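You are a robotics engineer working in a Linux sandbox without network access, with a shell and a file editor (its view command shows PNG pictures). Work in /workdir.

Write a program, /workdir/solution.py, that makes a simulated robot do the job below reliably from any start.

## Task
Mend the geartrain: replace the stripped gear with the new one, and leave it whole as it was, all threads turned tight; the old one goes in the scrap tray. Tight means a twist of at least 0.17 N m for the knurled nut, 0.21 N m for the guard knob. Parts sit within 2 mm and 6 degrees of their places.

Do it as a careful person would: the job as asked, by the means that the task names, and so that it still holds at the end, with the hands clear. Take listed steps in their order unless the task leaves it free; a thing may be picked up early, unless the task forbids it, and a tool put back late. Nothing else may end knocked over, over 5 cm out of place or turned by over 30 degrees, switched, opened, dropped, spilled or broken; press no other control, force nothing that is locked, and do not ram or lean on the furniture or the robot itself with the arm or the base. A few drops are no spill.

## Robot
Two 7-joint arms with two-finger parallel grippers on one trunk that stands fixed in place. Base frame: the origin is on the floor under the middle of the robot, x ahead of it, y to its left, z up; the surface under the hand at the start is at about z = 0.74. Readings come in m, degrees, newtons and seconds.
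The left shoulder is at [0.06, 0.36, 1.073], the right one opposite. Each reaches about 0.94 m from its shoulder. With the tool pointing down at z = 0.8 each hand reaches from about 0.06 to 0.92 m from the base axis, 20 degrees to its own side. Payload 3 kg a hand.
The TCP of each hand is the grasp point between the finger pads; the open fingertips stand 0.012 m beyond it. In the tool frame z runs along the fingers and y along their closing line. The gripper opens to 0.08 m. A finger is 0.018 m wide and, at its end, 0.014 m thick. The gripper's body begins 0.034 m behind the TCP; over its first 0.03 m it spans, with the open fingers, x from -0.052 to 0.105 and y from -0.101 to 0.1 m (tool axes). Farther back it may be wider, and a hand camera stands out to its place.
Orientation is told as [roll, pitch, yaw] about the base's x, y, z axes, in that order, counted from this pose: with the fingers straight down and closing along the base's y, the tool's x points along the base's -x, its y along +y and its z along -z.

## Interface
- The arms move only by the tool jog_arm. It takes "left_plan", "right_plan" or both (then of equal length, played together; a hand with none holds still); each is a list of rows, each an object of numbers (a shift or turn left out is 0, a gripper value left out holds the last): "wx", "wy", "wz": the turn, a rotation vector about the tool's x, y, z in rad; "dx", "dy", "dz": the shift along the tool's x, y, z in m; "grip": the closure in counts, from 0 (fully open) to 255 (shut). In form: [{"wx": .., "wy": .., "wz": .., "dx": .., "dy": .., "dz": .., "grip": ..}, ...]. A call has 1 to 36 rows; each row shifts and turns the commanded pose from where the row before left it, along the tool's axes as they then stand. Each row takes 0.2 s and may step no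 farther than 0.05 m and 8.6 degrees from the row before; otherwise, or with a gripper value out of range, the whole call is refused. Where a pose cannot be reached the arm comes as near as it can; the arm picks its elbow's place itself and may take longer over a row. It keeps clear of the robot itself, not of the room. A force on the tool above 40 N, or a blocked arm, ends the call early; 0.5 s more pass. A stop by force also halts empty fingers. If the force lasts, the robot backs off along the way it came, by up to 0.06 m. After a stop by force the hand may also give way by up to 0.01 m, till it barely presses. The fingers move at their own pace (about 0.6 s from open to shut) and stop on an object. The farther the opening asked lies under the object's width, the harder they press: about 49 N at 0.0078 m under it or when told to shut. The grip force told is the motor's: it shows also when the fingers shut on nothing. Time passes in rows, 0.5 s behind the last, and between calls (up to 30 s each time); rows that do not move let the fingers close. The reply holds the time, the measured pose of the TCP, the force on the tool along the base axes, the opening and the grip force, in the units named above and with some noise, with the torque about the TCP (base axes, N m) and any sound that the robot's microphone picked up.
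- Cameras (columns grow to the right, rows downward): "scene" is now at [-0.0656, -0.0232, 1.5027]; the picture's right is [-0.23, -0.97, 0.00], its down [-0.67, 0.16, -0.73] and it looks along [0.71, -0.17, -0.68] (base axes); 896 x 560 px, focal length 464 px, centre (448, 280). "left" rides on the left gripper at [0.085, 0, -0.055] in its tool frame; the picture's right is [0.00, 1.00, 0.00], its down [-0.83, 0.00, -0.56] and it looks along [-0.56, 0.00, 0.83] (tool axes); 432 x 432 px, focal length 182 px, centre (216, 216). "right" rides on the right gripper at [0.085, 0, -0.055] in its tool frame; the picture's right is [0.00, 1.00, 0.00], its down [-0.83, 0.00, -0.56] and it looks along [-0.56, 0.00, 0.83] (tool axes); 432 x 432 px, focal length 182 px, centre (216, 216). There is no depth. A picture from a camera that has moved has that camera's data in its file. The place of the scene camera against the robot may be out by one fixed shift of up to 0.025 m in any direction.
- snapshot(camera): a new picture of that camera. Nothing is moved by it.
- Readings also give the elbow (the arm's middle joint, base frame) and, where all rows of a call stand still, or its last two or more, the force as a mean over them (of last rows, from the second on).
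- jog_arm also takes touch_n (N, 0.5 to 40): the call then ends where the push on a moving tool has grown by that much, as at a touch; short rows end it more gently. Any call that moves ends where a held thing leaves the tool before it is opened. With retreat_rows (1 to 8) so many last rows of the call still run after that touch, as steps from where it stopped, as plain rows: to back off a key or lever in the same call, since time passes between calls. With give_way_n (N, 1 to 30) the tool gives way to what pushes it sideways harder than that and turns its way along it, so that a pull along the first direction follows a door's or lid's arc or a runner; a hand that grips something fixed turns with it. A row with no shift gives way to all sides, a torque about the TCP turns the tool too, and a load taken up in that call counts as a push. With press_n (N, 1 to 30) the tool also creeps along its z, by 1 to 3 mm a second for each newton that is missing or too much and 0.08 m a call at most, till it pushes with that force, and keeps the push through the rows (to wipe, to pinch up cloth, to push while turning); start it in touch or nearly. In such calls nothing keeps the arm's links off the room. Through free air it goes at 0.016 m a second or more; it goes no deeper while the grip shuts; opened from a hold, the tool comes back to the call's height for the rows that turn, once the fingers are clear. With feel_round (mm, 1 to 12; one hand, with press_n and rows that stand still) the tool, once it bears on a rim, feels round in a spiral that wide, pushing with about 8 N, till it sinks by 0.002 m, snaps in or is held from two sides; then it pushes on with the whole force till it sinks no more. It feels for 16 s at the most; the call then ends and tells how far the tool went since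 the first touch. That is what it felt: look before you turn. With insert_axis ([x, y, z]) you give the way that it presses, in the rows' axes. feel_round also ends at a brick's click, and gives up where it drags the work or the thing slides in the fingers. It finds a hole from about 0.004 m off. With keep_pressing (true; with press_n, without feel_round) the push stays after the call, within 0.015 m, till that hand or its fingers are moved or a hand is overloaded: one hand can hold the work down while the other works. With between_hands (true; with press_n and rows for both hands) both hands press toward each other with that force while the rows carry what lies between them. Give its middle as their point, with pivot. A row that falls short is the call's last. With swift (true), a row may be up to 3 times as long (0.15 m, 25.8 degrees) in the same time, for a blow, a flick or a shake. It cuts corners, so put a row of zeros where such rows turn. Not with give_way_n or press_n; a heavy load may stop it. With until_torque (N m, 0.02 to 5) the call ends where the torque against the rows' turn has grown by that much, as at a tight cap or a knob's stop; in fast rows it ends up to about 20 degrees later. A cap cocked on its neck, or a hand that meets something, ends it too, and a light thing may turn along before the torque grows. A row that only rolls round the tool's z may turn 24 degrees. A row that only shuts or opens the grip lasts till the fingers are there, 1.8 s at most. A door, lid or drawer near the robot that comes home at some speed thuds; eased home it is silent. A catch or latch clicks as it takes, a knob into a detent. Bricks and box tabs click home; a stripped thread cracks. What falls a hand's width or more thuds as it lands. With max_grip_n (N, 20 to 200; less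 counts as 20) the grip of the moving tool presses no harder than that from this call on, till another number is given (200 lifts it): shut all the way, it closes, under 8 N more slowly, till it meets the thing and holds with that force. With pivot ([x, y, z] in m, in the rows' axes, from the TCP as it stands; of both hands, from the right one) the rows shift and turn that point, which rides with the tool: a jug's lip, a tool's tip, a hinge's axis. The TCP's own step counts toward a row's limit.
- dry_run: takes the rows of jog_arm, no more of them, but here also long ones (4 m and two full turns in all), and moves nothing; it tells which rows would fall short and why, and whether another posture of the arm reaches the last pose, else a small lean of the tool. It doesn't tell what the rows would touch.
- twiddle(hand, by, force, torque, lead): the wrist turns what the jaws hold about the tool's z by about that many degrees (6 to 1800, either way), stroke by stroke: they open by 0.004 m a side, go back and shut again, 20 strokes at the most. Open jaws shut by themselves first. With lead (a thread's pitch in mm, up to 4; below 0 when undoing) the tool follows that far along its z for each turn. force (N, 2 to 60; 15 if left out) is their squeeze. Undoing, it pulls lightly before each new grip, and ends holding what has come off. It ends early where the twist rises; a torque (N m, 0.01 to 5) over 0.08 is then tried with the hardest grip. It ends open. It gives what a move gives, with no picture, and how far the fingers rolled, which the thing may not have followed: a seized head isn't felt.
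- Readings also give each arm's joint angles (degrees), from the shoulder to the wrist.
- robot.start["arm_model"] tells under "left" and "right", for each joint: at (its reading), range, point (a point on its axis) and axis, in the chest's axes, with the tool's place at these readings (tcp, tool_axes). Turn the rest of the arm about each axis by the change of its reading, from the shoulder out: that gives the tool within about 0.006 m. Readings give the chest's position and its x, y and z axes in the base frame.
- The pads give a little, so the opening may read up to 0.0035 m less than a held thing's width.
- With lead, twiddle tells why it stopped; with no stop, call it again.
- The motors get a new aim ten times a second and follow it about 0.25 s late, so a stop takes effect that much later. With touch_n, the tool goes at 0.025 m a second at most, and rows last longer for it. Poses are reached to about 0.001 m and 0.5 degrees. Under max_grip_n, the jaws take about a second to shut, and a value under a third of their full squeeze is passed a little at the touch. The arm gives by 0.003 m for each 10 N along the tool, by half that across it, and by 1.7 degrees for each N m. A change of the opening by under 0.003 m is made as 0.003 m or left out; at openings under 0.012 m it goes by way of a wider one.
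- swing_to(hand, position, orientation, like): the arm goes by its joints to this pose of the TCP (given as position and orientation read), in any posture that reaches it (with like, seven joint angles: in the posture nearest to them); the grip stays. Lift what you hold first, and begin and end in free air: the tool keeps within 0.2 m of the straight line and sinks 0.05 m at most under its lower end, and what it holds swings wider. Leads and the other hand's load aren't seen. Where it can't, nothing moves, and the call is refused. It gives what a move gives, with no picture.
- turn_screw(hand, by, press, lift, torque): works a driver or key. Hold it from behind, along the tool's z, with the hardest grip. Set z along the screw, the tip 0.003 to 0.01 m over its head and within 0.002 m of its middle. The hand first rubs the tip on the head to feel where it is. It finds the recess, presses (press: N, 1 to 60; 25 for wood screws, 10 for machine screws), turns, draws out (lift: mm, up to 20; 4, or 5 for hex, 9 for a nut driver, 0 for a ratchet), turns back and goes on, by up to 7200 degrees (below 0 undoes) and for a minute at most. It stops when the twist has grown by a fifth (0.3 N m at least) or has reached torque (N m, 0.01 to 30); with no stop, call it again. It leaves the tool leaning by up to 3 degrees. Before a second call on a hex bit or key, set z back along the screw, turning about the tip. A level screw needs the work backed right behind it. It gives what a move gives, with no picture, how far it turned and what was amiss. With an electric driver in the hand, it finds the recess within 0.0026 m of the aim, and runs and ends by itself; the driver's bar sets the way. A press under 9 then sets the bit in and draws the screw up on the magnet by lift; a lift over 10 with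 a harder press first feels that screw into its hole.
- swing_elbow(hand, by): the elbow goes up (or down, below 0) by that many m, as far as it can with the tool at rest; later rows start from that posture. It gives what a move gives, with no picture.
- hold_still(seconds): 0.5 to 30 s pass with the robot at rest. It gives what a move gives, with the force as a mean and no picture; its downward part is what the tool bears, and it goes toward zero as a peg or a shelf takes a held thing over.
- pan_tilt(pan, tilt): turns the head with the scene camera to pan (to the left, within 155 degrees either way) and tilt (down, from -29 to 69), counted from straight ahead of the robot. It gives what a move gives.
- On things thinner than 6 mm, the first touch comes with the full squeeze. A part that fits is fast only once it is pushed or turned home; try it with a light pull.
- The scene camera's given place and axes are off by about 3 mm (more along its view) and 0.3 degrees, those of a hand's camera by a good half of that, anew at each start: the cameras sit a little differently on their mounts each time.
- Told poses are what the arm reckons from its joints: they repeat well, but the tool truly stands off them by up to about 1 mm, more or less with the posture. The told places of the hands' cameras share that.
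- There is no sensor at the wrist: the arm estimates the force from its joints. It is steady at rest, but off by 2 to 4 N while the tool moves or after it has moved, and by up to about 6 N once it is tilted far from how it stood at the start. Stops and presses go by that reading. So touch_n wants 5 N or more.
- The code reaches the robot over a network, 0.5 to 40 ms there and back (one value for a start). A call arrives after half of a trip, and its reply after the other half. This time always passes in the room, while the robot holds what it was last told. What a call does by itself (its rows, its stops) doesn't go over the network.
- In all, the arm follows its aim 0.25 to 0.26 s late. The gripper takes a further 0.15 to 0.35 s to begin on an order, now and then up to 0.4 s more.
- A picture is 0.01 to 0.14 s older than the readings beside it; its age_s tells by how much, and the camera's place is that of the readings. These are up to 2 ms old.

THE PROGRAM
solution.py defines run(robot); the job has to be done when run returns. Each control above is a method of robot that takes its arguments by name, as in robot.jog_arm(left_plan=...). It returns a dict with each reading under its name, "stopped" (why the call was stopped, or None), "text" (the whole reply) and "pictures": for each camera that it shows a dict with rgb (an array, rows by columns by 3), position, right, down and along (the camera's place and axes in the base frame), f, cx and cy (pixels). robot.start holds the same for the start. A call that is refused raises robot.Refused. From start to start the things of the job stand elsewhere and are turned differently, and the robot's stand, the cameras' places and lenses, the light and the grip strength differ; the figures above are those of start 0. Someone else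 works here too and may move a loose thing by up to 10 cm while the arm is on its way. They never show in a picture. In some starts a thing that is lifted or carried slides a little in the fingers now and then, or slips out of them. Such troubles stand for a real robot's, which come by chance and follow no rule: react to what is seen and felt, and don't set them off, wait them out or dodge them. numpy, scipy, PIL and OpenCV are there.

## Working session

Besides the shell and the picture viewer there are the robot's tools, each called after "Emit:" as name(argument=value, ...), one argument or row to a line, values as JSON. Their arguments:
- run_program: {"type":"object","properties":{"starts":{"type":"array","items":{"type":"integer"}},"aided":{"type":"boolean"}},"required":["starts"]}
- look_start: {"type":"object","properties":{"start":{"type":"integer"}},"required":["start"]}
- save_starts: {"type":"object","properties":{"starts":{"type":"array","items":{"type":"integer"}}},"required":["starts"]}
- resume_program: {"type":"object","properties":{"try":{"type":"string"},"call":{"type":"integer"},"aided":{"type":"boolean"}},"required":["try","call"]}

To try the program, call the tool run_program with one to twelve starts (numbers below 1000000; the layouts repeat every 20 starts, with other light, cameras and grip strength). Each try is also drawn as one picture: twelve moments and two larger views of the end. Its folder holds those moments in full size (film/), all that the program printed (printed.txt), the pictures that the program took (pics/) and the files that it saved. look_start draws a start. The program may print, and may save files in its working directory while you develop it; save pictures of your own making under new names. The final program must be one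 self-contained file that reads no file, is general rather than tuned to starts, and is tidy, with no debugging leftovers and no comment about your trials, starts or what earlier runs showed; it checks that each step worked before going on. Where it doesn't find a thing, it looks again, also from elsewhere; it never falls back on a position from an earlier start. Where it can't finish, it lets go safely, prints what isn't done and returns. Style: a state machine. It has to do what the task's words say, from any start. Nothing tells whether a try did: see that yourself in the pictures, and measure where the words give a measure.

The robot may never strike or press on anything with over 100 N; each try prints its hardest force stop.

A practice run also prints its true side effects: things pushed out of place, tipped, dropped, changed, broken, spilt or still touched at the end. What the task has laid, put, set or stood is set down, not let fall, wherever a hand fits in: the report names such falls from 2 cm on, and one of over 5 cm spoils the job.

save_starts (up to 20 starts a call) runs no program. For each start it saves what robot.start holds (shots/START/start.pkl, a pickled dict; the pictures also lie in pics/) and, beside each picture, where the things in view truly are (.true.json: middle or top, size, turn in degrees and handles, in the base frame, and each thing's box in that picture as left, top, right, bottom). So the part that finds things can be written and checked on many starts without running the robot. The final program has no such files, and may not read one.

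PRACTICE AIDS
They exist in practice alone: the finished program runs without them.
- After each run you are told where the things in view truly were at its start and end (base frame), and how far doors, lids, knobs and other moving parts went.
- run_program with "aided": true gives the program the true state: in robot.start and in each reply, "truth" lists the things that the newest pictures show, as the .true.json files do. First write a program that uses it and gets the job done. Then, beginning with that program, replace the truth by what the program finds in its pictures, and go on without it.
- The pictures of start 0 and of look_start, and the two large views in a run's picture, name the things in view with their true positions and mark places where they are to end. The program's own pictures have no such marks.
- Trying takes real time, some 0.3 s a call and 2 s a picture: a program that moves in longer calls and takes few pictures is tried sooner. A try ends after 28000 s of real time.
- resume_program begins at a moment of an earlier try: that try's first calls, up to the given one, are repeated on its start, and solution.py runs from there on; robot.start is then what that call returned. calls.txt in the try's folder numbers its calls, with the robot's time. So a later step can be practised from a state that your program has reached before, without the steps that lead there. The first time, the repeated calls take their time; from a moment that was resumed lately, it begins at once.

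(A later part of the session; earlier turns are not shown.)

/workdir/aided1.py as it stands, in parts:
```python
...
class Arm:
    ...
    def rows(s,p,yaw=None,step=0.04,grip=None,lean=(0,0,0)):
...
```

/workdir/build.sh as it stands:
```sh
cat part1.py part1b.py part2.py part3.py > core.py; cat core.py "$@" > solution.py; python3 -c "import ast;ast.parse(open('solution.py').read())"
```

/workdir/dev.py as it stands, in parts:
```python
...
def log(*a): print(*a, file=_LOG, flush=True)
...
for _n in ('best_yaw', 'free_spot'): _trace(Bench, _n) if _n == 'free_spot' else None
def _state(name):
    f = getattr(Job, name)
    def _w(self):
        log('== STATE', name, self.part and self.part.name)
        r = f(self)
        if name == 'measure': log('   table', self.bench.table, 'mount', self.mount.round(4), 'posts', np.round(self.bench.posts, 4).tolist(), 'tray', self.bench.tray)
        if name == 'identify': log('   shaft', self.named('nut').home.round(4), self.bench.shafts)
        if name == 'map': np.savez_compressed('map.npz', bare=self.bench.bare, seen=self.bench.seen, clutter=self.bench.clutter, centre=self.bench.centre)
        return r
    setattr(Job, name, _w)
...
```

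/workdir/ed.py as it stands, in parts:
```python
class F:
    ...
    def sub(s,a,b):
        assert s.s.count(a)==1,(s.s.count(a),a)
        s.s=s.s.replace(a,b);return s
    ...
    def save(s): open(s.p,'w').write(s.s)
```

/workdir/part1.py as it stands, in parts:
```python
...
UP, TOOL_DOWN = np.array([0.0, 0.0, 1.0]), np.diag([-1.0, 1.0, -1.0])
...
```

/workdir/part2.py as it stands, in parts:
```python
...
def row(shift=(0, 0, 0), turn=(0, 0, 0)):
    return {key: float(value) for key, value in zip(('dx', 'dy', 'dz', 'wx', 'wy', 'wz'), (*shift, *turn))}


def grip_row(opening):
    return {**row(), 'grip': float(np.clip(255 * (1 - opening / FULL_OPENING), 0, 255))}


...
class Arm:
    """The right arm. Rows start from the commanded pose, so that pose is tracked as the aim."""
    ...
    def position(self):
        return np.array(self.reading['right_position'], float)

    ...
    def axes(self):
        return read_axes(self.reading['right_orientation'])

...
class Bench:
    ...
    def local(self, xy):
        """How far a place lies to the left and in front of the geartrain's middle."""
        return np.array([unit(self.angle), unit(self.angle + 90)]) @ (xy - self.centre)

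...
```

```bash
cd /workdir && sed -n 381,740p part3.py; cat lg.sh pm.py
```

```text
        if part.kind is GEAR and not part.rusty:
            self.read_mesh()
        return State.UNSCREW if part.mounted and part.kind in (NUT, KNOB) else State.PICK

    def read_mesh(self):
        """Work out from the teeth of the two neighbours how the new gear has to be turned."""
        bench, home = self.bench, self.part.home
        view = self.look_over(home + 0.03 * unit(bench.facing), 0.12)
        wave = 0
        for xy, count in bench.shafts:
            tooth, plain = find_teeth(view, xy, bench.table + SEAT[GEAR] + TEETH_TOP, count)
            toward = bearing(xy - home)
            wave += plain * np.exp(1j * np.radians(180 - (tooth - toward - 180) * count + toward * TEETH))
        self.mesh_angle = np.degrees(np.angle(wave)) / TEETH

    def search(self):
        """Find a part that is not where it was, and choose how to take it from where it lies."""
        bench, part = self.bench, self.part
        kind = part.kind
        self.arm.open(FULL_OPENING)
        self.pose = pose = self.find_part()
        part.xy, part.angle = pose.centre[:2], bearing(pose.axes[:, 0])
        part.foot = pose.centre[2] - kind.height / 2 - bench.table
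        bench.strays = bench.strays[np.linalg.norm(bench.strays - part.xy, axis=1) > kind.radius + 0.025]
        if part.rusty and part.foot < TRAY_TOP - 0.003 and inside(part.xy, *bench.tray, np.subtract(TRAY_HALF, 0.015)):
            return self.finish_errand()
        if pose.tilt < 12 and self.troubles % 4 != 3:
            if kind not in (NUT, KNOB) and distance(np.r_[part.xy, part.foot], np.r_[part.home, SEAT[kind]]) < 0.004:
                part.xy, part.foot, part.angle, part.mounted = part.home, max(part.foot, SEAT[kind]), bench.angle, True
                return State.FETCH
            if abs(part.foot) < 0.003:
                part.foot = 0.0
                if self.pick_yaw(part)[1] > 0:
                    return State.PICK
        return State.SEIZE

    def clear_height(self, *places):
        """A height at which the hand and the part may be turned any way over the places."""
        sweep = 0.11 if self.part.kind is GUARD else 0.065
        return self.bench.highest(np.linspace(places[0], places[-1], 12), 0.12, self.part) + sweep

    def straighten(self):
        """Lift the tilted hand clear, and set it upright."""
        arm = self.arm
        arm.move(arm.aim[:2], max(arm.aim[2], self.clear_height(arm.aim[:2])), step=0.015)
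        arm.keep_axes(None)

    def seize(self):
        """Take a part that lies askew or in a tight corner, with the hand tilted as need be."""
        arm, part = self.arm, self.part
        position, axes, width = self.bench.plan_grip(part, self.pose, self.failed_grips)
        self.failed_grips.append(axes)
        start = position - 0.012 * axes[:, 2]
        self.travel(start[:2], yaw_over(start[:2], axes), self.clear_height(start[:2]))
        arm.open(width + GRIP_ROOM)
        arm.keep_axes(axes)
        arm.move(start[:2], start[2], step=0.005, touch_n=12)
        arm.shift(position[:2], position[2], step=0.003, touch_n=9)
        if distance(arm.position, position) > 0.004:
            raise Trouble('the fingers do not get round it')
        arm.shut()
        if not 0.005 < arm.opening < width + 0.005:
            self.false_places += [self.pose.centre] * (self.pose.score < SURE_SCORE)
            raise Trouble('the fingers did not close on it')
        seized, arm.load_width = self.pose.seen_from(arm.position, arm.axes), arm.opening
        if arm.shift(arm.aim[:2], arm.aim[2] + 0.025, touch_n=15):
            raise Trouble('it is caught')
        part.held, self.seized = True, seized
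        self.failed_grips.pop()
        self.straighten()
        return State.STAND

    def stand(self):
        """Set the seized part down on a roomy place, as upright as the hand allows, to be looked at anew."""
        arm, bench, part = self.arm, self.bench, self.part
        near = bench.at(bench.local(arm.aim[:2])[0], LANE + 0.06)
        position, axes = bench.plan_release(part, self.seized, near, self.blocked_spots)
        high, there = self.clear_height(arm.aim[:2], position[:2]), position[:2]
        arm.follow([(np.r_[arm.aim[:2], high], arm.yaw), (np.r_[there, high], yaw_over(there, axes))])
        arm.keep_axes(axes)
        for _ in range(3):
            if arm.feel_down(position[2] + 0.002, touch_n=9) < 0.003:
                break
        arm.open(arm.opening + 0.016)
        arm.adopt()
        part.held, part.xy, part.foot = False, there, 0.0
        self.straighten()
        self.count_trouble()
        return State.SEARCH

    def unscrew(self):
        arm, part = self.arm, self.part
        low, high = wrist_range(part.home)
        opening, thread_end = part.kind.width + 0.011, SEAT[part.kind] + THREAD_LENGTH
        self.travel(part.home, low, self.grip_height(part) + 0.03)
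        arm.open(opening)
        arm.move(part.home, self.grip_height(part), step=0.005, touch_n=15)
        for _ in range(16):
            arm.play([grip_row(0)] + twist_rows(low - high))
            if abs(arm.opening - part.kind.width) > 0.003:
                raise Trouble('it is not between the fingers')
            part.foot = min(thread_end, part.foot + (high - low) / 360 * THREAD_PITCH)
            if part.foot > thread_end - THREAD_PITCH and arm.comes_along(0.0036):
                arm.adopt()
                self.take_hold()
                return self.lift_off(0.008)
            arm.open(opening)
            arm.roll_to(low)
            self.centre_on(part)
        raise Trouble('it does not come off its thread')

    def pick_opening(self, part):
        return part.kind.width + (0.012 if part.mounted else 0.022)

    def pick_yaw(self, part):
        """The yaw with which to take an upright part, and the room that it leaves the hand."""
        yaws = wrap(part.angle, 180) + np.array([-180, 0, 180]) if part.kind is GUARD else None
        return self.bench.best_yaw(part, part.xy, self.grip_height(part), self.pick_opening(part), yaws)

    def pick(self):
        """Take a part that is not screwed on; a loose one is watched until the fingers are just above it."""
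        arm, part = self.arm, self.part
        kind, z = part.kind, self.grip_height(part)
        arm.open(self.pick_opening(part))
        self.travel(part.xy, self.pick_yaw(part)[0], z + 0.05)
        if not part.mounted:
            for _ in range(5):
                before = part.xy
                if not self.sight(part):
                    raise Trouble('it is not where it was')
                yaw, room = self.pick_yaw(part)
                if room <= 0:
                    raise Trouble('there is no room for the upright hand')
                if distance(before, part.xy) > 0.004 or abs(yaw - arm.yaw) > 20:
                    self.travel(part.xy, yaw, z + 0.05)
                elif arm.aim[2] > z + 0.035 or distance(before, part.xy) > 0.0015:
                    arm.move(part.xy, z + 0.028, yaw, step=0.005, touch_n=12)
                else:
                    break
            else:
                raise Trouble('it does not keep still')
        arm.move(part.xy, z, step=0.005, touch_n=12)
        arm.shut()
        if abs(arm.opening - kind.width) > 0.0018:
            raise Trouble('the fingers did not close on it')
        rise = {GEAR: 0.028, COLLAR: 0.022, GUARD: 0.019}[kind] if part.mounted else 0.006
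        self.take_hold()
        return self.lift_off(rise)

    def lift_off(self, rise):
        """Draw the gripped part straight up, and go on to what the errand wants done with it."""
        arm = self.arm
        self.in_hand = self.seen_in_hand()
        if arm.shift(arm.aim[:2], arm.aim[2] + rise):
            raise Trouble('it is caught')
        return self.errands[0][1]

    def park(self):
        """Set the held part down on a free place."""
        arm, bench, part = self.arm, self.bench, self.part
        taken = list(self.blocked_spots)
        if part.kind is not GUARD and self.named('guard').mounted:
            taken.append(slab(self.guard_spot, bench.angle, GUARD_HALF, 0))
        near = self.guard_spot if part.kind is GUARD else bench.at(bench.local(arm.aim[:2])[0], PARKING_ROW)
        spot, yaw = bench.free_spot(part, near, taken)
        self.travel(spot, yaw)
        z = self.grip_height(part, 0.0)
        gap = arm.feel_down(z)
        if gap > 0.003:
            gap = arm.feel_down(z)
        if gap > (0.012 if self.troubles else 0.004):
            self.blocked_spots.append(disc(spot, 0.015, 0))
            raise Trouble('something lies where it was to be set down')
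        self.let_go(spot, 0.0, wider=0.022)
        if not self.sight(part):
            raise Trouble('it is not where it was set down')
        return self.finish_errand() if self.errands[0][1] is State.PARK else State.FETCH

    def scrap(self):
        """Set the stripped gear down in the tray."""
        arm, bench, part = self.arm, self.bench, self.part
        for _ in range(3):
            centre, angle = bench.tray
            choices = []
            for nudge in ((0, 0), (-1, 0), (1, 0), (0, -0.6), (0, 0.6)):
                xy = placed(0.012 * np.array(nudge), centre, angle) - GEAR.hold * lean_at(centre) * unit(bearing(centre - SHOULDER))
                z = self.grip_height(part, TRAY_FLOOR) + GEAR.radius * np.sin(lean_at(xy))
                yaw, room = bench.best_yaw(part, xy, z, GEAR.width + 0.01)
                choices.append((min(room, 0.006) - 0.001 * any(nudge), xy, z, yaw))
            _, xy, z, yaw = max(choices, key=lambda choice: choice[0])
            self.travel(xy, yaw, bench.table + 0.12)
            if not self.note_tray(self.look(), centre):
                self.find_tray(centre)
                self.travel(xy, yaw)
            if distance(bench.tray[0], centre) < 0.008:
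                break
        else:
            raise Trouble('the tray does not keep still')
        if arm.feel_down(z) > 0.004 and arm.feel_down(z) > 0.008:
            raise Trouble('it did not reach the floor of the tray')
        self.let_go(bench.tray[0], TRAY_FLOOR, wider=0.01)
        if not self.is_scrapped():
            raise Trouble('it does not show in the tray')
        return self.finish_errand()

    def is_scrapped(self):
        bench, gear = self.bench, self.named('stripped gear')
        for height, turn in ((0.13, 20), (0.17, -20), (0.15, 60)):
            view = self.look_over(bench.tray[0], height, turn)
            self.note_tray(view, bench.tray[0])
            found = self.ring_near(view, GEAR, bench.tray[0], self.top(gear, TRAY_FLOOR), 0.04)
            if found is not None and inside(found, *bench.tray, np.subtract(TRAY_HALF, 0.02)):
                gear.xy = found
                return True
        return False

    def fit(self):
        """Lower the held part onto its shaft or posts."""
        arm, bench, part = self.arm, self.bench, self.part
        kind = part.kind
        threaded = kind in (NUT, KNOB)
        z = self.grip_height(part, SEAT[kind] + THREAD_LENGTH * threaded)
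        if threaded:
            yaw = wrist_range(part.home)[1]
        elif kind is GUARD:
            yaw = bench.angle
        else:
            yaws = self.mesh_angle - self.turn + np.arange(-20, 21) * 360 / TEETH if kind is GEAR else None
            yaw = bench.best_yaw(part, part.home, z, kind.width + 0.012, yaws)[0]
        xy = part.home - self.offset[0] * unit(yaw)
        tip = POST_TOP if kind in (GUARD, KNOB) else SHAFT_TOP
        self.travel(xy, yaw)
        arm.move(xy, self.grip_height(part, tip + 0.007))
        self.check_hold()
        for _ in range(4):
            gap = arm.feel_down(z)
            if gap > 0.0013 and kind is GEAR and gap < TEETH_TOP + 0.003:
                arm.play(self.rocking_rows(), press_n=5)
            elif gap > 0.0013:
                arm.play([row()] * 2, press_n=9, feel_round=4)
            if arm.position[2] - z < 0.003:
                break
        else:
            raise Trouble('it does not go down to its seat')
        if threaded:
            return self.start_thread()
        self.let_go(part.home, SEAT[kind])
        part.mounted = True
        return self.finish_errand()

    @staticmethod
    def rocking_rows():
        rock = row(turn=(0, 0, np.radians(2)))
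        back = row(turn=(0, 0, np.radians(-2)))
        return [rock] * 4 + [back] * 8 + [rock] * 4

    def start_thread(self):
        """Turn the part under light pressure until a pull shows that the thread holds it."""
        arm, part = self.arm, self.part
        low, high = wrist_range(part.home)
        for _ in range(3):
            arm.play([{**step, 'dz': 0.0} for step in twist_rows(arm.yaw - low)], press_n=6)
            if not arm.comes_along(0.004):
                arm.open(part.kind.width + 0.011)
                arm.adopt()
                part.held, part.mounted, part.xy, part.foot = False, True, part.home, SEAT[part.kind] + THREAD_LENGTH
                self.turned = high - low
                return State.TIGHTEN
            arm.move(part.home - self.offset[0] * unit(high), arm.aim[2] + 0.004, high)
            arm.feel_down(self.grip_height(part, SEAT[part.kind] + THREAD_LENGTH))
            arm.play([row()] * 2, press_n=9, feel_round=4)
        raise Trouble('its thread does not take')

    def tighten(self):
        """Run the part down its thread stroke by stroke, until it stands a firm twist."""
        arm, part = self.arm, self.part
        kind = part.kind
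        low, high = wrist_range(part.home)
        whole = 360 * THREAD_LENGTH / THREAD_PITCH
        while True:
            if self.turned > whole + 900:
                raise Trouble('it does not get tight')
            arm.open(kind.width + 0.011)
            arm.roll_to(high)
            part.foot = SEAT[kind] + THREAD_LENGTH * max(0.0, 1 - self.turned / whole)
            self.centre_on(part)
            rows = twist_rows(high - low - 30)
            if self.turned < whole - 700:
                arm.play([grip_row(0)] + twist_rows(high - low))
                self.turned += high - arm.yaw
                continue
            arm.shut()
            stopped = arm.play(rows, until_torque=TIGHT_TORQUE)
            self.turned += max(high - arm.yaw, 45)
            if stopped and self.stands_twist():
                break
        self.let_go(part.home, SEAT[kind])
        if not self.sits_home(part):
            raise Trouble('it is tight, but not down on its seat')
        return self.finish_errand()

    def stands_twist(self):
        """Whether two slow twists in a row, each from a fresh grip, reach the torque at once."""
        arm, part = self.arm, self.part
        for _ in range(2):
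            arm.open(part.kind.width + 0.011)
            arm.adopt()
            arm.shut()
            if not arm.play([row(turn=(0, 0, np.radians(2.5)))] * 8, until_torque=TIGHT_TORQUE):
                return False
        return True

    def sits_home(self, part):
        found = self.ring_near(self.look(ROWS_ABOVE_PALM), part.kind, part.home, self.top(part, SEAT[part.kind]))
        return found is not None and distance(found, part.home) < 0.002

    def recover(self):
        """Get the hand free after a trouble, and take the errand up from where the part now is."""
        arm, part = self.arm, self.part
        arm.adopt()
        if arm.kept_axes is not None:
            arm.kept_axes = arm.axes
        if arm.squeezing and not part.held:
            arm.open(arm.opening + 0.012)
        arm.shift(arm.aim[:2], arm.aim[2] + 0.025)
        if arm.kept_axes is not None:
            self.straighten()
        if part.held:
            return State.STAND if self.seized else State.PARK
        return State.FETCH if part.mounted else State.SEARCH

    def inspect(self):
        """Look over the finished work, and take the hand away."""
        bench = self.bench
        view = self.look_over(bench.centre, 0.19)
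        for knob in bench.parts[:2]:
            if self.ring_near(view, KNOB, knob.home, self.top(knob), 0.003) is None:
                raise Trouble(f'the {knob.name} does not show in its place')
        self.arm.move(bench.at(0, 0.12), bench.table + 0.27)
        return State.DONE

    def stand_down(self):
        """Set down what the hand holds, and lift the hand clear."""
        arm = self.arm
        try:
            arm.adopt()
            if self.part and self.part.held:
                arm.feel_down(self.grip_height(self.part, 0.0))
            arm.open(arm.opening + 0.012)
            arm.shift(arm.aim[:2], max(arm.aim[2], TABLE_GUESS + 0.2), step=0.015)
        except (Trouble, self.robot.Refused) as trouble:
            print(f'While standing down: {trouble}.')


def run(robot):
    Job(robot).run()
# lg.sh run start from to
awk -v a=$3 -v b=$4 '{ if ($1 ~ /^[0-9]+$/) n=$1; if (n>=a && n<=b) print }' runs/$1_start$2/log.txt | sed -E 's/the force on the tool //; s/\[\]//; s/np.float64//g; s/array//g' | cut -c1-${5:-190}
import sys,cv2
from pk import mont
# pm.py run cols start:pic ...
run=sys.argv[1];cols=int(sys.argv[2]);ims=[];lab=[]
for a in sys.argv[3:]:
    s,k=a.split(':');ims.append(cv2.imread(f'runs/{run}_start{s}/pics/{int(k):03d}_right.png')[...,::-1]);lab.append(a)
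mont(ims,'a.png',cols,1,lab)
```

```bash
cd /workdir && python3 - <<'E'
from ed import F
f=F('dev.py')
f.sub("def _state(name):", '''def _pose(p): return 'c %s axis %s tilt %.0f score %.2f' % (p.centre.round(4).tolist(), p.axes[:, 2].round(2).tolist(), p.tilt, p.score)
def _fancy(cls, name, fmt):
    f = getattr(cls, name)
    def _w(*a, **k):
        import time; t = time.process_time(); r = f(*a, **k); log('   >>', name, fmt(r), 'cpu %.1f' % (time.process_time() - t)); return r
    setattr(cls, name, _w)
def _ori(ax): return Rotation.from_matrix(ax @ TOOL_DOWN.T).as_euler('xyz', degrees=True).round(0).tolist()
_fancy(Job, 'likely_places', lambda r: np.round(r, 3).tolist())
_fancy(Job, 'examine', lambda r: [_pose(p) for p in r[:2]])
_fancy(Job, 'find_part', _pose)
_fancy(Job, 'pick_yaw', lambda r: np.round(r, 4).tolist())
_fancy(Bench, 'plan_grip', lambda r: 'p %s o %s w %.4f' % (r[0].round(4).tolist(), _ori(r[1]), r[2]))
_fancy(Bench, 'plan_release', lambda r: 'p %s o %s' % (r[0].round(4).tolist(), _ori(r[1])))
def _state(name):''').save()
E
sh build.sh dev.py && cat ed.py
```

```text
class F:
    def __init__(s,p): s.p=p;s.s=open(p).read()
    def sub(s,a,b):
        assert s.s.count(a)==1,(s.s.count(a),a)
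        s.s=s.s.replace(a,b);return s
    def between(s,a,b,new):
        i=s.s.index(a);j=s.s.index(b,i) if b else len(s.s);s.s=s.s[:i]+new+s.s[j:];return s
    def save(s): open(s.p,'w').write(s.s)
```

Emit:
run_program(
  starts=[29,47,104,118],
  aided=true,
)

```text
start 29: the program ran to its end; ended at 1063 s after 631 calls; force stops 0; side effects: none; picture: runs/017_start29/film.png
truly, at the start (base frame, m): small gear middle [0.715, -0.076, 0.771], turned -90.0 degrees; thrust collar middle [0.715, -0.076, 0.786], turned -90.0 degrees; new gear middle [0.794, -0.277, 0.751], turned 60.0 degrees; thrust collar middle [0.715, -0.122, 0.786], turned -90.0 degrees; large gear middle [0.715, -0.176, 0.771], turned -90.0 degrees; thrust collar middle [0.715, -0.176, 0.786], turned -90.0 degrees; gear guard middle [0.715, -0.13, 0.828], turned -90.0 degrees; knurled nut middle [0.715, -0.076, 0.797], turned -90.0 degrees; knurled nut middle [0.715, -0.122, 0.797], turned -90.0 degrees; knurled nut middle [0.715, -0.176, 0.797], turned -90.0 degrees; guard knob middle [0.715, -0.034, 0.829], turned -90.0 degrees; guard knob middle [0.715, -0.226, 0.829], turned -90.0 degrees; stripped gear middle [0.715, -0.122, 0.771], turned -90.0 degrees; scrap tray top [0.72, 0.13, 0.744], turned -90.0 degrees; scrap tray middle [0.72, 0.13, 0.754], turned -90.0 degrees; gear leaflet middle [0.942, 0.151, 0.873], turned -90.0 degrees
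truly, at the end (base frame, m): small gear middle [0.715, -0.076, 0.771], turned -90.0 degrees; thrust collar middle [0.715, -0.076, 0.786], turned -90.0 degrees; new gear middle [0.715, -0.122, 0.771], turned 118.0 degrees; thrust collar middle [0.715, -0.122, 0.786], turned -89.0 degrees; large gear middle [0.715, -0.176, 0.771], turned -90.0 degrees; thrust collar middle [0.715, -0.176, 0.786], turned -90.0 degrees; gear guard middle [0.715, -0.13, 0.828], turned -90.0 degrees; knurled nut middle [0.715, -0.076, 0.797], turned -90.0 degrees; knurled nut middle [0.715, -0.122, 0.797], turned -58.0 degrees; knurled nut middle [0.715, -0.176, 0.797], turned -90.0 degrees; guard knob middle [0.715, -0.034, 0.829], turned 48.0 degrees; guard knob middle [0.715, -0.226, 0.829], turned -78.0 degrees; stripped gear middle [0.716, 0.128, 0.755], turned -135.0 degrees; scrap tray top [0.72, 0.13, 0.744], turned -90.0 degrees; scrap tray middle [0.72, 0.13, 0.754], turned -90.0 degrees
Park the collar: it slipped out of the fingers.
Fit the left knob: it slipped out of the fingers.
The geartrain is mended and the stripped gear is in the scrap tray.

start 47: the program ran to its end; ended at 1014 s after 621 calls; force stops 0; side effects: none; picture: runs/017_start47/film.png
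truly, at the start (base frame, m): small gear middle [0.715, -0.076, 0.771], turned -90.0 degrees; thrust collar middle [0.715, -0.076, 0.786], turned -90.0 degrees; new gear middle [0.644, -0.327, 0.751], turned -82.0 degrees; thrust collar middle [0.715, -0.122, 0.786], turned -90.0 degrees; large gear middle [0.715, -0.176, 0.771], turned -90.0 degrees; thrust collar middle [0.715, -0.176, 0.786], turned -90.0 degrees; gear guard middle [0.715, -0.13, 0.828], turned -90.0 degrees; knurled nut middle [0.715, -0.076, 0.797], turned -90.0 degrees; knurled nut middle [0.715, -0.122, 0.797], turned -90.0 degrees; knurled nut middle [0.715, -0.176, 0.797], turned -90.0 degrees; guard knob middle [0.715, -0.034, 0.829], turned -90.0 degrees; guard knob middle [0.715, -0.226, 0.829], turned -90.0 degrees; stripped gear middle [0.715, -0.122, 0.771], turned -90.0 degrees; scrap tray top [0.72, 0.13, 0.744], turned -90.0 degrees; scrap tray middle [0.72, 0.13, 0.754], turned -90.0 degrees; gear leaflet middle [0.91, 0.124, 0.873], turned -97.0 degrees
truly, at the end (base frame, m): small gear middle [0.715, -0.076, 0.771], turned -90.0 degrees; thrust collar middle [0.715, -0.076, 0.786], turned -90.0 degrees; new gear middle [0.715, -0.122, 0.771], turned -34.0 degrees; thrust collar middle [0.715, -0.122, 0.786], turned -125.0 degrees; large gear middle [0.715, -0.176, 0.771], turned -90.0 degrees; thrust collar middle [0.715, -0.176, 0.786], turned -90.0 degrees; gear guard middle [0.715, -0.13, 0.828], turned -90.0 degrees; knurled nut middle [0.715, -0.076, 0.797], turned -90.0 degrees; knurled nut middle [0.715, -0.122, 0.797], turned -11.0 degrees; knurled nut middle [0.715, -0.176, 0.797], turned -90.0 degrees; guard knob middle [0.715, -0.034, 0.829], turned -78.0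 degrees; guard knob middle [0.715, -0.226, 0.829], turned -78.0 degrees; stripped gear middle [0.718, 0.122, 0.755], turned -137.0 degrees; scrap tray top [0.72, 0.13, 0.744], turned -90.0 degrees; scrap tray middle [0.72, 0.13, 0.754], turned -90.0 degrees; gear leaflet middle [0.91, 0.124, 0.873], turned -97.0 degrees
Park the nut: it slipped out of the fingers.
Pick the nut: it is not where it was.
Park the collar: it slipped out of the fingers.
The geartrain is mended and the stripped gear is in the scrap tray.

start 104: the program ran to its end; ended at 1260 s after 767 calls; force stops 0; side effects: none; picture: runs/017_start104/film.png
truly, at the start (base frame, m): small gear middle [0.715, -0.126, 0.771], turned -90.0 degrees; thrust collar middle [0.715, -0.126, 0.786], turned -90.0 degrees; new gear middle [0.767, -0.401, 0.751], turned 152.0 degrees; thrust collar middle [0.715, -0.172, 0.786], turned -90.0 degrees; large gear middle [0.715, -0.226, 0.771], turned -90.0 degrees; gear guard middle [0.715, -0.18, 0.828], turned -90.0 degrees; knurled nut middle [0.715, -0.126, 0.797], turned -90.0 degrees; knurled nut middle [0.715, -0.172, 0.797], turned -90.0 degrees; knurled nut middle [0.715, -0.226, 0.797], turned -90.0 degrees; guard knob middle [0.715, -0.084, 0.829], turned -90.0 degrees; guard knob middle [0.715, -0.276, 0.829], turned -90.0 degrees; stripped gear middle [0.715, -0.172, 0.771], turned -90.0 degrees; scrap tray top [0.72, 0.08, 0.744], turned -90.0 degrees; scrap tray middle [0.72, 0.08, 0.754], turned -90.0 degrees; gear leaflet middle [0.977, 0.073, 0.873], turned -73.0 degrees; fuse cover middle [0.67, 0.545, 0.776], turned -90.0 degrees
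truly, at the end (base frame, m): small gear middle [0.715, -0.126, 0.771], turned -90.0 degrees; thrust collar middle [0.715, -0.126, 0.786], turned -90.0 degrees; new gear middle [0.715, -0.172, 0.771], turned -160.0 degrees; thrust collar middle [0.716, -0.172, 0.786], turned -62.0 degrees; large gear middle [0.715, -0.226, 0.771], turned -90.0 degrees; thrust collar middle [0.715, -0.226, 0.786], turned -90.0 degrees; gear guard middle [0.716, -0.181, 0.828], turned -90.0 degrees; knurled nut middle [0.715, -0.126, 0.797], turned -90.0 degrees; knurled nut middle [0.715, -0.172, 0.797], turned -61.0 degrees; knurled nut middle [0.715, -0.226, 0.797], turned -90.0 degrees; guard knob middle [0.715, -0.084, 0.829], turned 65.0 degrees; guard knob middle [0.715, -0.276, 0.829], turned -76.0 degrees; stripped gear middle [0.719, 0.08, 0.755], turned -135.0 degrees; scrap tray top [0.72, 0.08, 0.744], turned -90.0 degrees; scrap tray middle [0.72, 0.08, 0.754], turned -90.0 degrees; fuse cover middle [0.67, 0.545, 0.776], turned -90.0 degrees
Park the left knob: it slipped out of the fingers.
Park the collar: it slipped out of the fingers.
Park the collar: it slipped out of the fingers.
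The geartrain is mended and the stripped gear is in the scrap tray.

start 118: the program ran to its end; ended at 919 s after 545 calls; force stops 0; side effects: none; picture: runs/017_start118/film.png
truly, at the start (base frame, m): small gear middle [0.715, -0.176, 0.771], turned -90.0 degrees; thrust collar middle [0.715, -0.176, 0.786], turned -90.0 degrees; new gear middle [0.691, -0.444, 0.751], turned 41.0 degrees; thrust collar middle [0.715, -0.222, 0.786], turned -90.0 degrees; large gear middle [0.715, -0.276, 0.771], turned -90.0 degrees; thrust collar middle [0.715, -0.276, 0.786], turned -90.0 degrees; gear guard middle [0.715, -0.23, 0.828], turned -90.0 degrees; knurled nut middle [0.715, -0.176, 0.797], turned -90.0 degrees; knurled nut middle [0.715, -0.222, 0.797], turned -90.0 degrees; knurled nut middle [0.715, -0.276, 0.797], turned -90.0 degrees; guard knob middle [0.715, -0.134, 0.829], turned -90.0 degrees; guard knob middle [0.715, -0.326, 0.829], turned -90.0 degrees; stripped gear middle [0.715, -0.222, 0.771], turned -90.0 degrees; scrap tray top [0.72, 0.03, 0.744], turned -90.0 degrees; scrap tray middle [0.72, 0.03, 0.754], turned -90.0 degrees; gear leaflet middle [0.96, 0.063, 0.873], turned -96.0 degrees
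truly, at the end (base frame, m): small gear middle [0.715, -0.176, 0.771], turned -90.0 degrees; thrust collar middle [0.715, -0.176, 0.786], turned -90.0 degrees; new gear middle [0.715, -0.222, 0.771], turned 76.0 degrees; thrust collar middle [0.715, -0.222, 0.786], turned -91.0 degrees; large gear middle [0.715, -0.276, 0.771], turned -90.0 degrees; thrust collar middle [0.715, -0.276, 0.786], turned -90.0 degrees; gear guard middle [0.715, -0.23, 0.828], turned -90.0 degrees; knurled nut middle [0.715, -0.176, 0.797], turned -90.0 degrees; knurled nut middle [0.715, -0.222, 0.797], turned -62.0 degrees; knurled nut middle [0.715, -0.276, 0.797], turned -90.0 degrees; guard knob middle [0.715, -0.134, 0.829], turned -67.0 degrees; guard knob middle [0.715, -0.326, 0.829], turned -83.0 degrees; stripped gear middle [0.72, 0.03, 0.755], turned -135.0 degrees; scrap tray top [0.72, 0.03, 0.744], turned -90.0 degrees; scrap tray middle [0.72, 0.03, 0.754], turned -90.0 degrees; fuse cover middle [0.67, 0.495, 0.776], turned -90.0 degrees
Pick the new gear: it is not where it was.
The geartrain is mended and the stripped gear is in the scrap tray.
```

```bash
cd /workdir && cat > rec.sh <<'E'
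# rec.sh run start : the recovery episodes in short
grep -E "after|== STATE (recover|search|seize|stand)|>> (likely|examine|find_part|plan_)|DROP|SETUP" runs/$1_start$2/log.txt | cut -c1-${3:-230}
E
for s in 29 47 104 118; do echo "--- $s"; sh rec.sh 017 $s; done
```

```text
--- 29
   > after State.RECOVER
== STATE recover collar
== STATE search collar
   >> likely_places [[0.57, -0.342], [0.55, -0.29], [0.551, -0.211]] cpu 0.3
   >> examine ['c [0.5694, -0.3402, 0.7443] axis [0.01, -0.02, 1.0] tilt 2 score 0.80', 'c [0.5694, -0.3402, 0.7443] axis [0.37, -0.57, 0.73] tilt 43 score 0.45'] cpu 0.9
   >> find_part c [0.5694, -0.3402, 0.7443] axis [0.01, -0.02, 1.0] tilt 2 score 0.80 cpu 1.3
   > after State.RECOVER
== STATE recover left knob
== STATE search left knob
   >> likely_places [[0.651, -0.031], [0.666, -0.113], [0.694, 0.052], [0.666, -0.156], [0.715, -0.04], [0.887, -0.025], [0.715, -0.13], [0.863, 0.1], [0.725, -0.275], [0.846, 0.155], [0.765, 0.212], [0.716, 0.128], [0.718, 0.129]
   >> examine ['c [0.6484, -0.0318, 0.7503] axis [-0.0, -0.03, 1.0] tilt 1 score 0.72', 'c [0.7004, -0.0808, 0.7591] axis [0.87, 0.1, 0.48] tilt 61 score 0.43'] cpu 3.9
   >> find_part c [0.6484, -0.0318, 0.7503] axis [-0.0, -0.03, 1.0] tilt 1 score 0.72 cpu 4.2
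== STATE seize left knob
   >> plan_grip p [0.646, -0.0319, 0.7594] o [0.0, -20.0, 0.0] w 0.0287 cpu 0.9
== STATE stand left knob
   >> plan_release p [0.572, -0.0308, 0.7581] o [-0.0, -20.0, 0.0] cpu 0.1
== STATE search left knob
   >> likely_places [[0.575, -0.032], [0.693, 0.008], [0.819, -0.044], [0.715, -0.04], [0.692, 0.211], [0.715, -0.13]] cpu 0.2
   >> examine ['c [0.5742, -0.0304, 0.7495] axis [0.01, -0.02, 1.0] tilt 1 score 0.71', 'c [0.5734, -0.0312, 0.7541] axis [0.11, 0.0, -0.99] tilt 174 score 0.45'] cpu 1.5
   >> find_part c [0.5742, -0.0304, 0.7495] axis [0.01, -0.02, 1.0] tilt 1 score 0.71 cpu 1.7
--- 47
   > after State.RECOVER
== STATE recover nut
== STATE search nut
   >> likely_places [[0.635, 0.035], [0.754, 0.051], [0.663, -0.129], [0.55, 0.029], [0.718, 0.124], [0.715, -0.04], [0.55, -0.048]] cpu 0.4
   >> examine ['c [0.6347, 0.0342, 0.7467] axis [-0.01, 0.02, 1.0] tilt 2 score 0.89', 'c [0.6347, 0.0342, 0.7486] axis [0.78, -0.25, 0.58] tilt 55 score 0.50'] cpu 1.1
   >> find_part c [0.6347, 0.0342, 0.7467] axis [-0.01, 0.02, 1.0] tilt 2 score 0.89 cpu 1.4
   > after State.RECOVER
== STATE recover nut
== STATE search nut
   >> likely_places [[0.643, 0.096], [0.55, 0.029], [0.715, -0.04], [0.551, -0.051], [0.718, 0.123]] cpu 0.3
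   >> examine ['c [0.6426, 0.0955, 0.7464] axis [-0.03, 0.02, 1.0] tilt 2 score 0.86', 'c [0.6426, 0.0955, 0.7478] axis [0.86, -0.12, 0.49] tilt 61 score 0.49'] cpu 1.7
   >> find_part c [0.6426, 0.0955, 0.7464] axis [-0.03, 0.02, 1.0] tilt 2 score 0.86 cpu 2.0
   > after State.RECOVER
== STATE recover collar
== STATE search collar
   >> likely_places [[0.602, -0.341], [0.729, -0.267], [0.551, -0.291], [0.643, -0.326], [0.551, -0.211]] cpu 0.3
   >> examine ['c [0.6033, -0.3401, 0.7442] axis [-0.01, 0.03, 1.0] tilt 2 score 0.82', 'c [0.6037, -0.3407, 0.7454] axis [0.55, -0.5, 0.67] tilt 48 score 0.39'] cpu 1.1
   >> find_part c [0.6033, -0.3401, 0.7442] axis [-0.01, 0.03, 1.0] tilt 2 score 0.82 cpu 1.4
--- 104
   > after State.RECOVER
== STATE recover left knob
== STATE search left knob
   >> likely_places [[0.56, -0.054], [0.674, 0.158], [0.801, 0.058], [0.732, 0.165], [0.715, -0.09], [0.717, 0.055]] cpu 0.3
   >> examine ['c [0.5608, -0.0562, 0.75] axis [0.01, -0.01, -1.0] tilt 179 score 0.64', 'c [0.5608, -0.0562, 0.7456] axis [-0.04, 0.03, 1.0] tilt 3 score 0.57'] cpu 1.6
   >> find_part c [0.5608, -0.0562, 0.75] axis [0.01, -0.01, -1.0] tilt 179 score 0.64 cpu 1.9
== STATE seize left knob
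   >> plan_grip p [0.5629, -0.0588, 0.7567] o [0.0, -20.0, 130.0] w 0.0284 cpu 0.8
== STATE stand left knob
   >> plan_release p [0.5684, -0.0579, 0.7712] o [0.0, 60.0, 165.0] cpu 0.1
== STATE search left knob
   >> likely_places [[0.573, -0.053], [0.704, 0.006], [0.665, -0.266], [0.681, 0.166], [0.549, -0.314], [0.715, -0.09], [0.728, 0.166]] cpu 0.3
   >> examine ['c [0.572, -0.0533, 0.7556] axis [0.95, -0.3, 0.01] tilt 89 score 0.61', 'c [0.5766, -0.0537, 0.7536] axis [-0.97, 0.23, 0.08] tilt 85 score 0.43'] cpu 1.7
   >> find_part c [0.572, -0.0533, 0.7556] axis [0.95, -0.3, 0.01] tilt 89 score 0.61 cpu 2.0
== STATE seize left knob
   >> plan_grip p [0.5744, -0.054, 0.7556] o [0.0, 0.0, 165.0] w 0.0289 cpu 1.0
== STATE stand left knob
   >> plan_release p [0.5761, -0.0498, 0.7666] o [0.0, 55.0, 165.0] cpu 0.1
== STATE search left knob
   >> likely_places [[0.562, -0.048], [0.715, -0.09], [0.734, 0.165]] cpu 0.3
   >> examine ['c [0.5611, -0.0468, 0.7496] axis [0.0, -0.03, 1.0] tilt 2 score 0.64', 'c [0.5599, -0.0468, 0.7542] axis [0.14, 0.04, -0.99] tilt 171 score 0.39'] cpu 1.9
   >> find_part c [0.5611, -0.0468, 0.7496] axis [0.0, -0.03, 1.0] tilt 2 score 0.64 cpu 2.1
== STATE seize left knob
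   >> plan_grip p [0.5611, -0.0469, 0.7561] o [0.0, -0.0, 70.0] w 0.0284 cpu 0.9
== STATE stand left knob
   >> plan_release p [0.5742, -0.0497, 0.7564] o [0.0, 0.0, 0.0] cpu 0.1
== STATE search left knob
   >> likely_places [[0.576, -0.051], [0.673, -0.05], [0.665, -0.265], [0.715, -0.09], [0.734, 0.165]] cpu 0.3
   >> examine ['c [0.5761, -0.05, 0.7496] axis [0.05, 0.08, 1.0] tilt 5 score 0.63', 'c [0.5753, -0.05, 0.7538] axis [0.22, 0.16, -0.96] tilt 164 score 0.37'] cpu 1.9
   >> find_part c [0.5761, -0.05, 0.7496] axis [0.05, 0.08, 1.0] tilt 5 score 0.63 cpu 2.2
   > after State.RECOVER
== STATE recover collar
== STATE search collar
   >> likely_places [[0.638, -0.177], [0.664, -0.238], [0.666, -0.295], [0.551, -0.315], [0.535, -0.361], [0.715, -0.18], [0.551, -0.18], [0.552, -0.26], [0.715, -0.27], [0.546, 0.016], [0.55, -0.1], [0.715, -0.09], [0.569, 0.054]
   >> examine ['c [0.6371, -0.176, 0.744] axis [0.01, 0.06, 1.0] tilt 4 score 0.76', 'c [0.6379, -0.1766, 0.7452] axis [0.56, -0.79, 0.24] tilt 76 score 0.34'] cpu 1.1
   >> find_part c [0.6371, -0.176, 0.744] axis [0.01, 0.06, 1.0] tilt 4 score 0.76 cpu 1.4
   > after State.RECOVER
== STATE recover collar
== STATE search collar
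   >> likely_places [[0.634, -0.193], [0.665, -0.266], [0.547, -0.314], [0.715, -0.18], [0.551, -0.18], [0.551, -0.26], [0.715, -0.27], [0.551, 0.019], [0.551, -0.1], [0.55, -0.34], [0.715, -0.09], [0.572, 0.056]] cpu 0.3
   >> examine ['c [0.6343, -0.1937, 0.7444] axis [0.02, 0.01, 1.0] tilt 1 score 0.76', 'c [0.6343, -0.1929, 0.7456] axis [0.4, -0.91, 0.09] tilt 85 score 0.35'] cpu 1.0
   >> find_part c [0.6343, -0.1937, 0.7444] axis [0.02, 0.01, 1.0] tilt 1 score 0.76 cpu 1.3
--- 118
   > after State.RECOVER
== STATE recover new gear
== STATE search new gear
   >> likely_places [[0.666, -0.402], [0.701, -0.37], [0.656, -0.361], [0.664, -0.26], [0.872, -0.492], [0.575, -0.44], [0.889, -0.317], [0.715, -0.321], [0.551, -0.391]] cpu 0.4
   >> examine ['c [0.6639, -0.3917, 0.7504] axis [-0.02, -0.01, 1.0] tilt 1 score 0.58', 'c [0.6639, -0.3919, 0.7504] axis [-0.03, -0.01, 1.0] tilt 2 score 0.57'] cpu 2.6
   >> find_part c [0.6639, -0.3917, 0.7504] axis [-0.02, -0.01, 1.0] tilt 1 score 0.58 cpu 3.0
```

```bash
cd /workdir && cat > inject.py <<'E'

# ======================= INJECTED DROPS =======================
_CHANCE = {'guard': 0.7}
_orig_play = Arm.play
def _play(self, rows, **options):
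    j = self.robot.job
    if not hasattr(j, 'rng'):
        j.rng = np.random.default_rng(int(self.robot.start['pictures']['right']['rgb'].sum()) + _SEED); j.planned = None; j.drop_in = None
    if j.part and j.planned != len(j.errands):
        j.planned = len(j.errands)
        j.drop_in = int(j.rng.integers(2, 20)) if j.rng.random() < _CHANCE.get(j.part.name, 0.45) else None
    carrying = sys._getframe(1).f_code.co_name == 'follow' and j.part and j.part.held and self.load_width and j.drop_in is not None and self.kept_axes is None
    if carrying:
        if len(rows) > j.drop_in:
            k, j.drop_in, w = j.drop_in, None, self.load_width
            _orig_play(self, rows[:k]); self.load_width = None
            log('DROP', j.part.name, 'local', (j.bench.local(self.position[:2]) * 1e3).round().tolist(), 'z', round((self.position[2] - 0.74) * 1e3))
            _orig_play(self, [grip_row(self.opening + 0.007), row(), row(), row()]); self.load_width = w
            return _orig_play(self, [grip_row(0)] + rows[k:], **options)
        j.drop_in -= len(rows)
    return _orig_play(self, rows, **options)
Arm.play = _play
_SEED = 0
E
sh build.sh dev.py inject.py
```

```text
(no output)
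```

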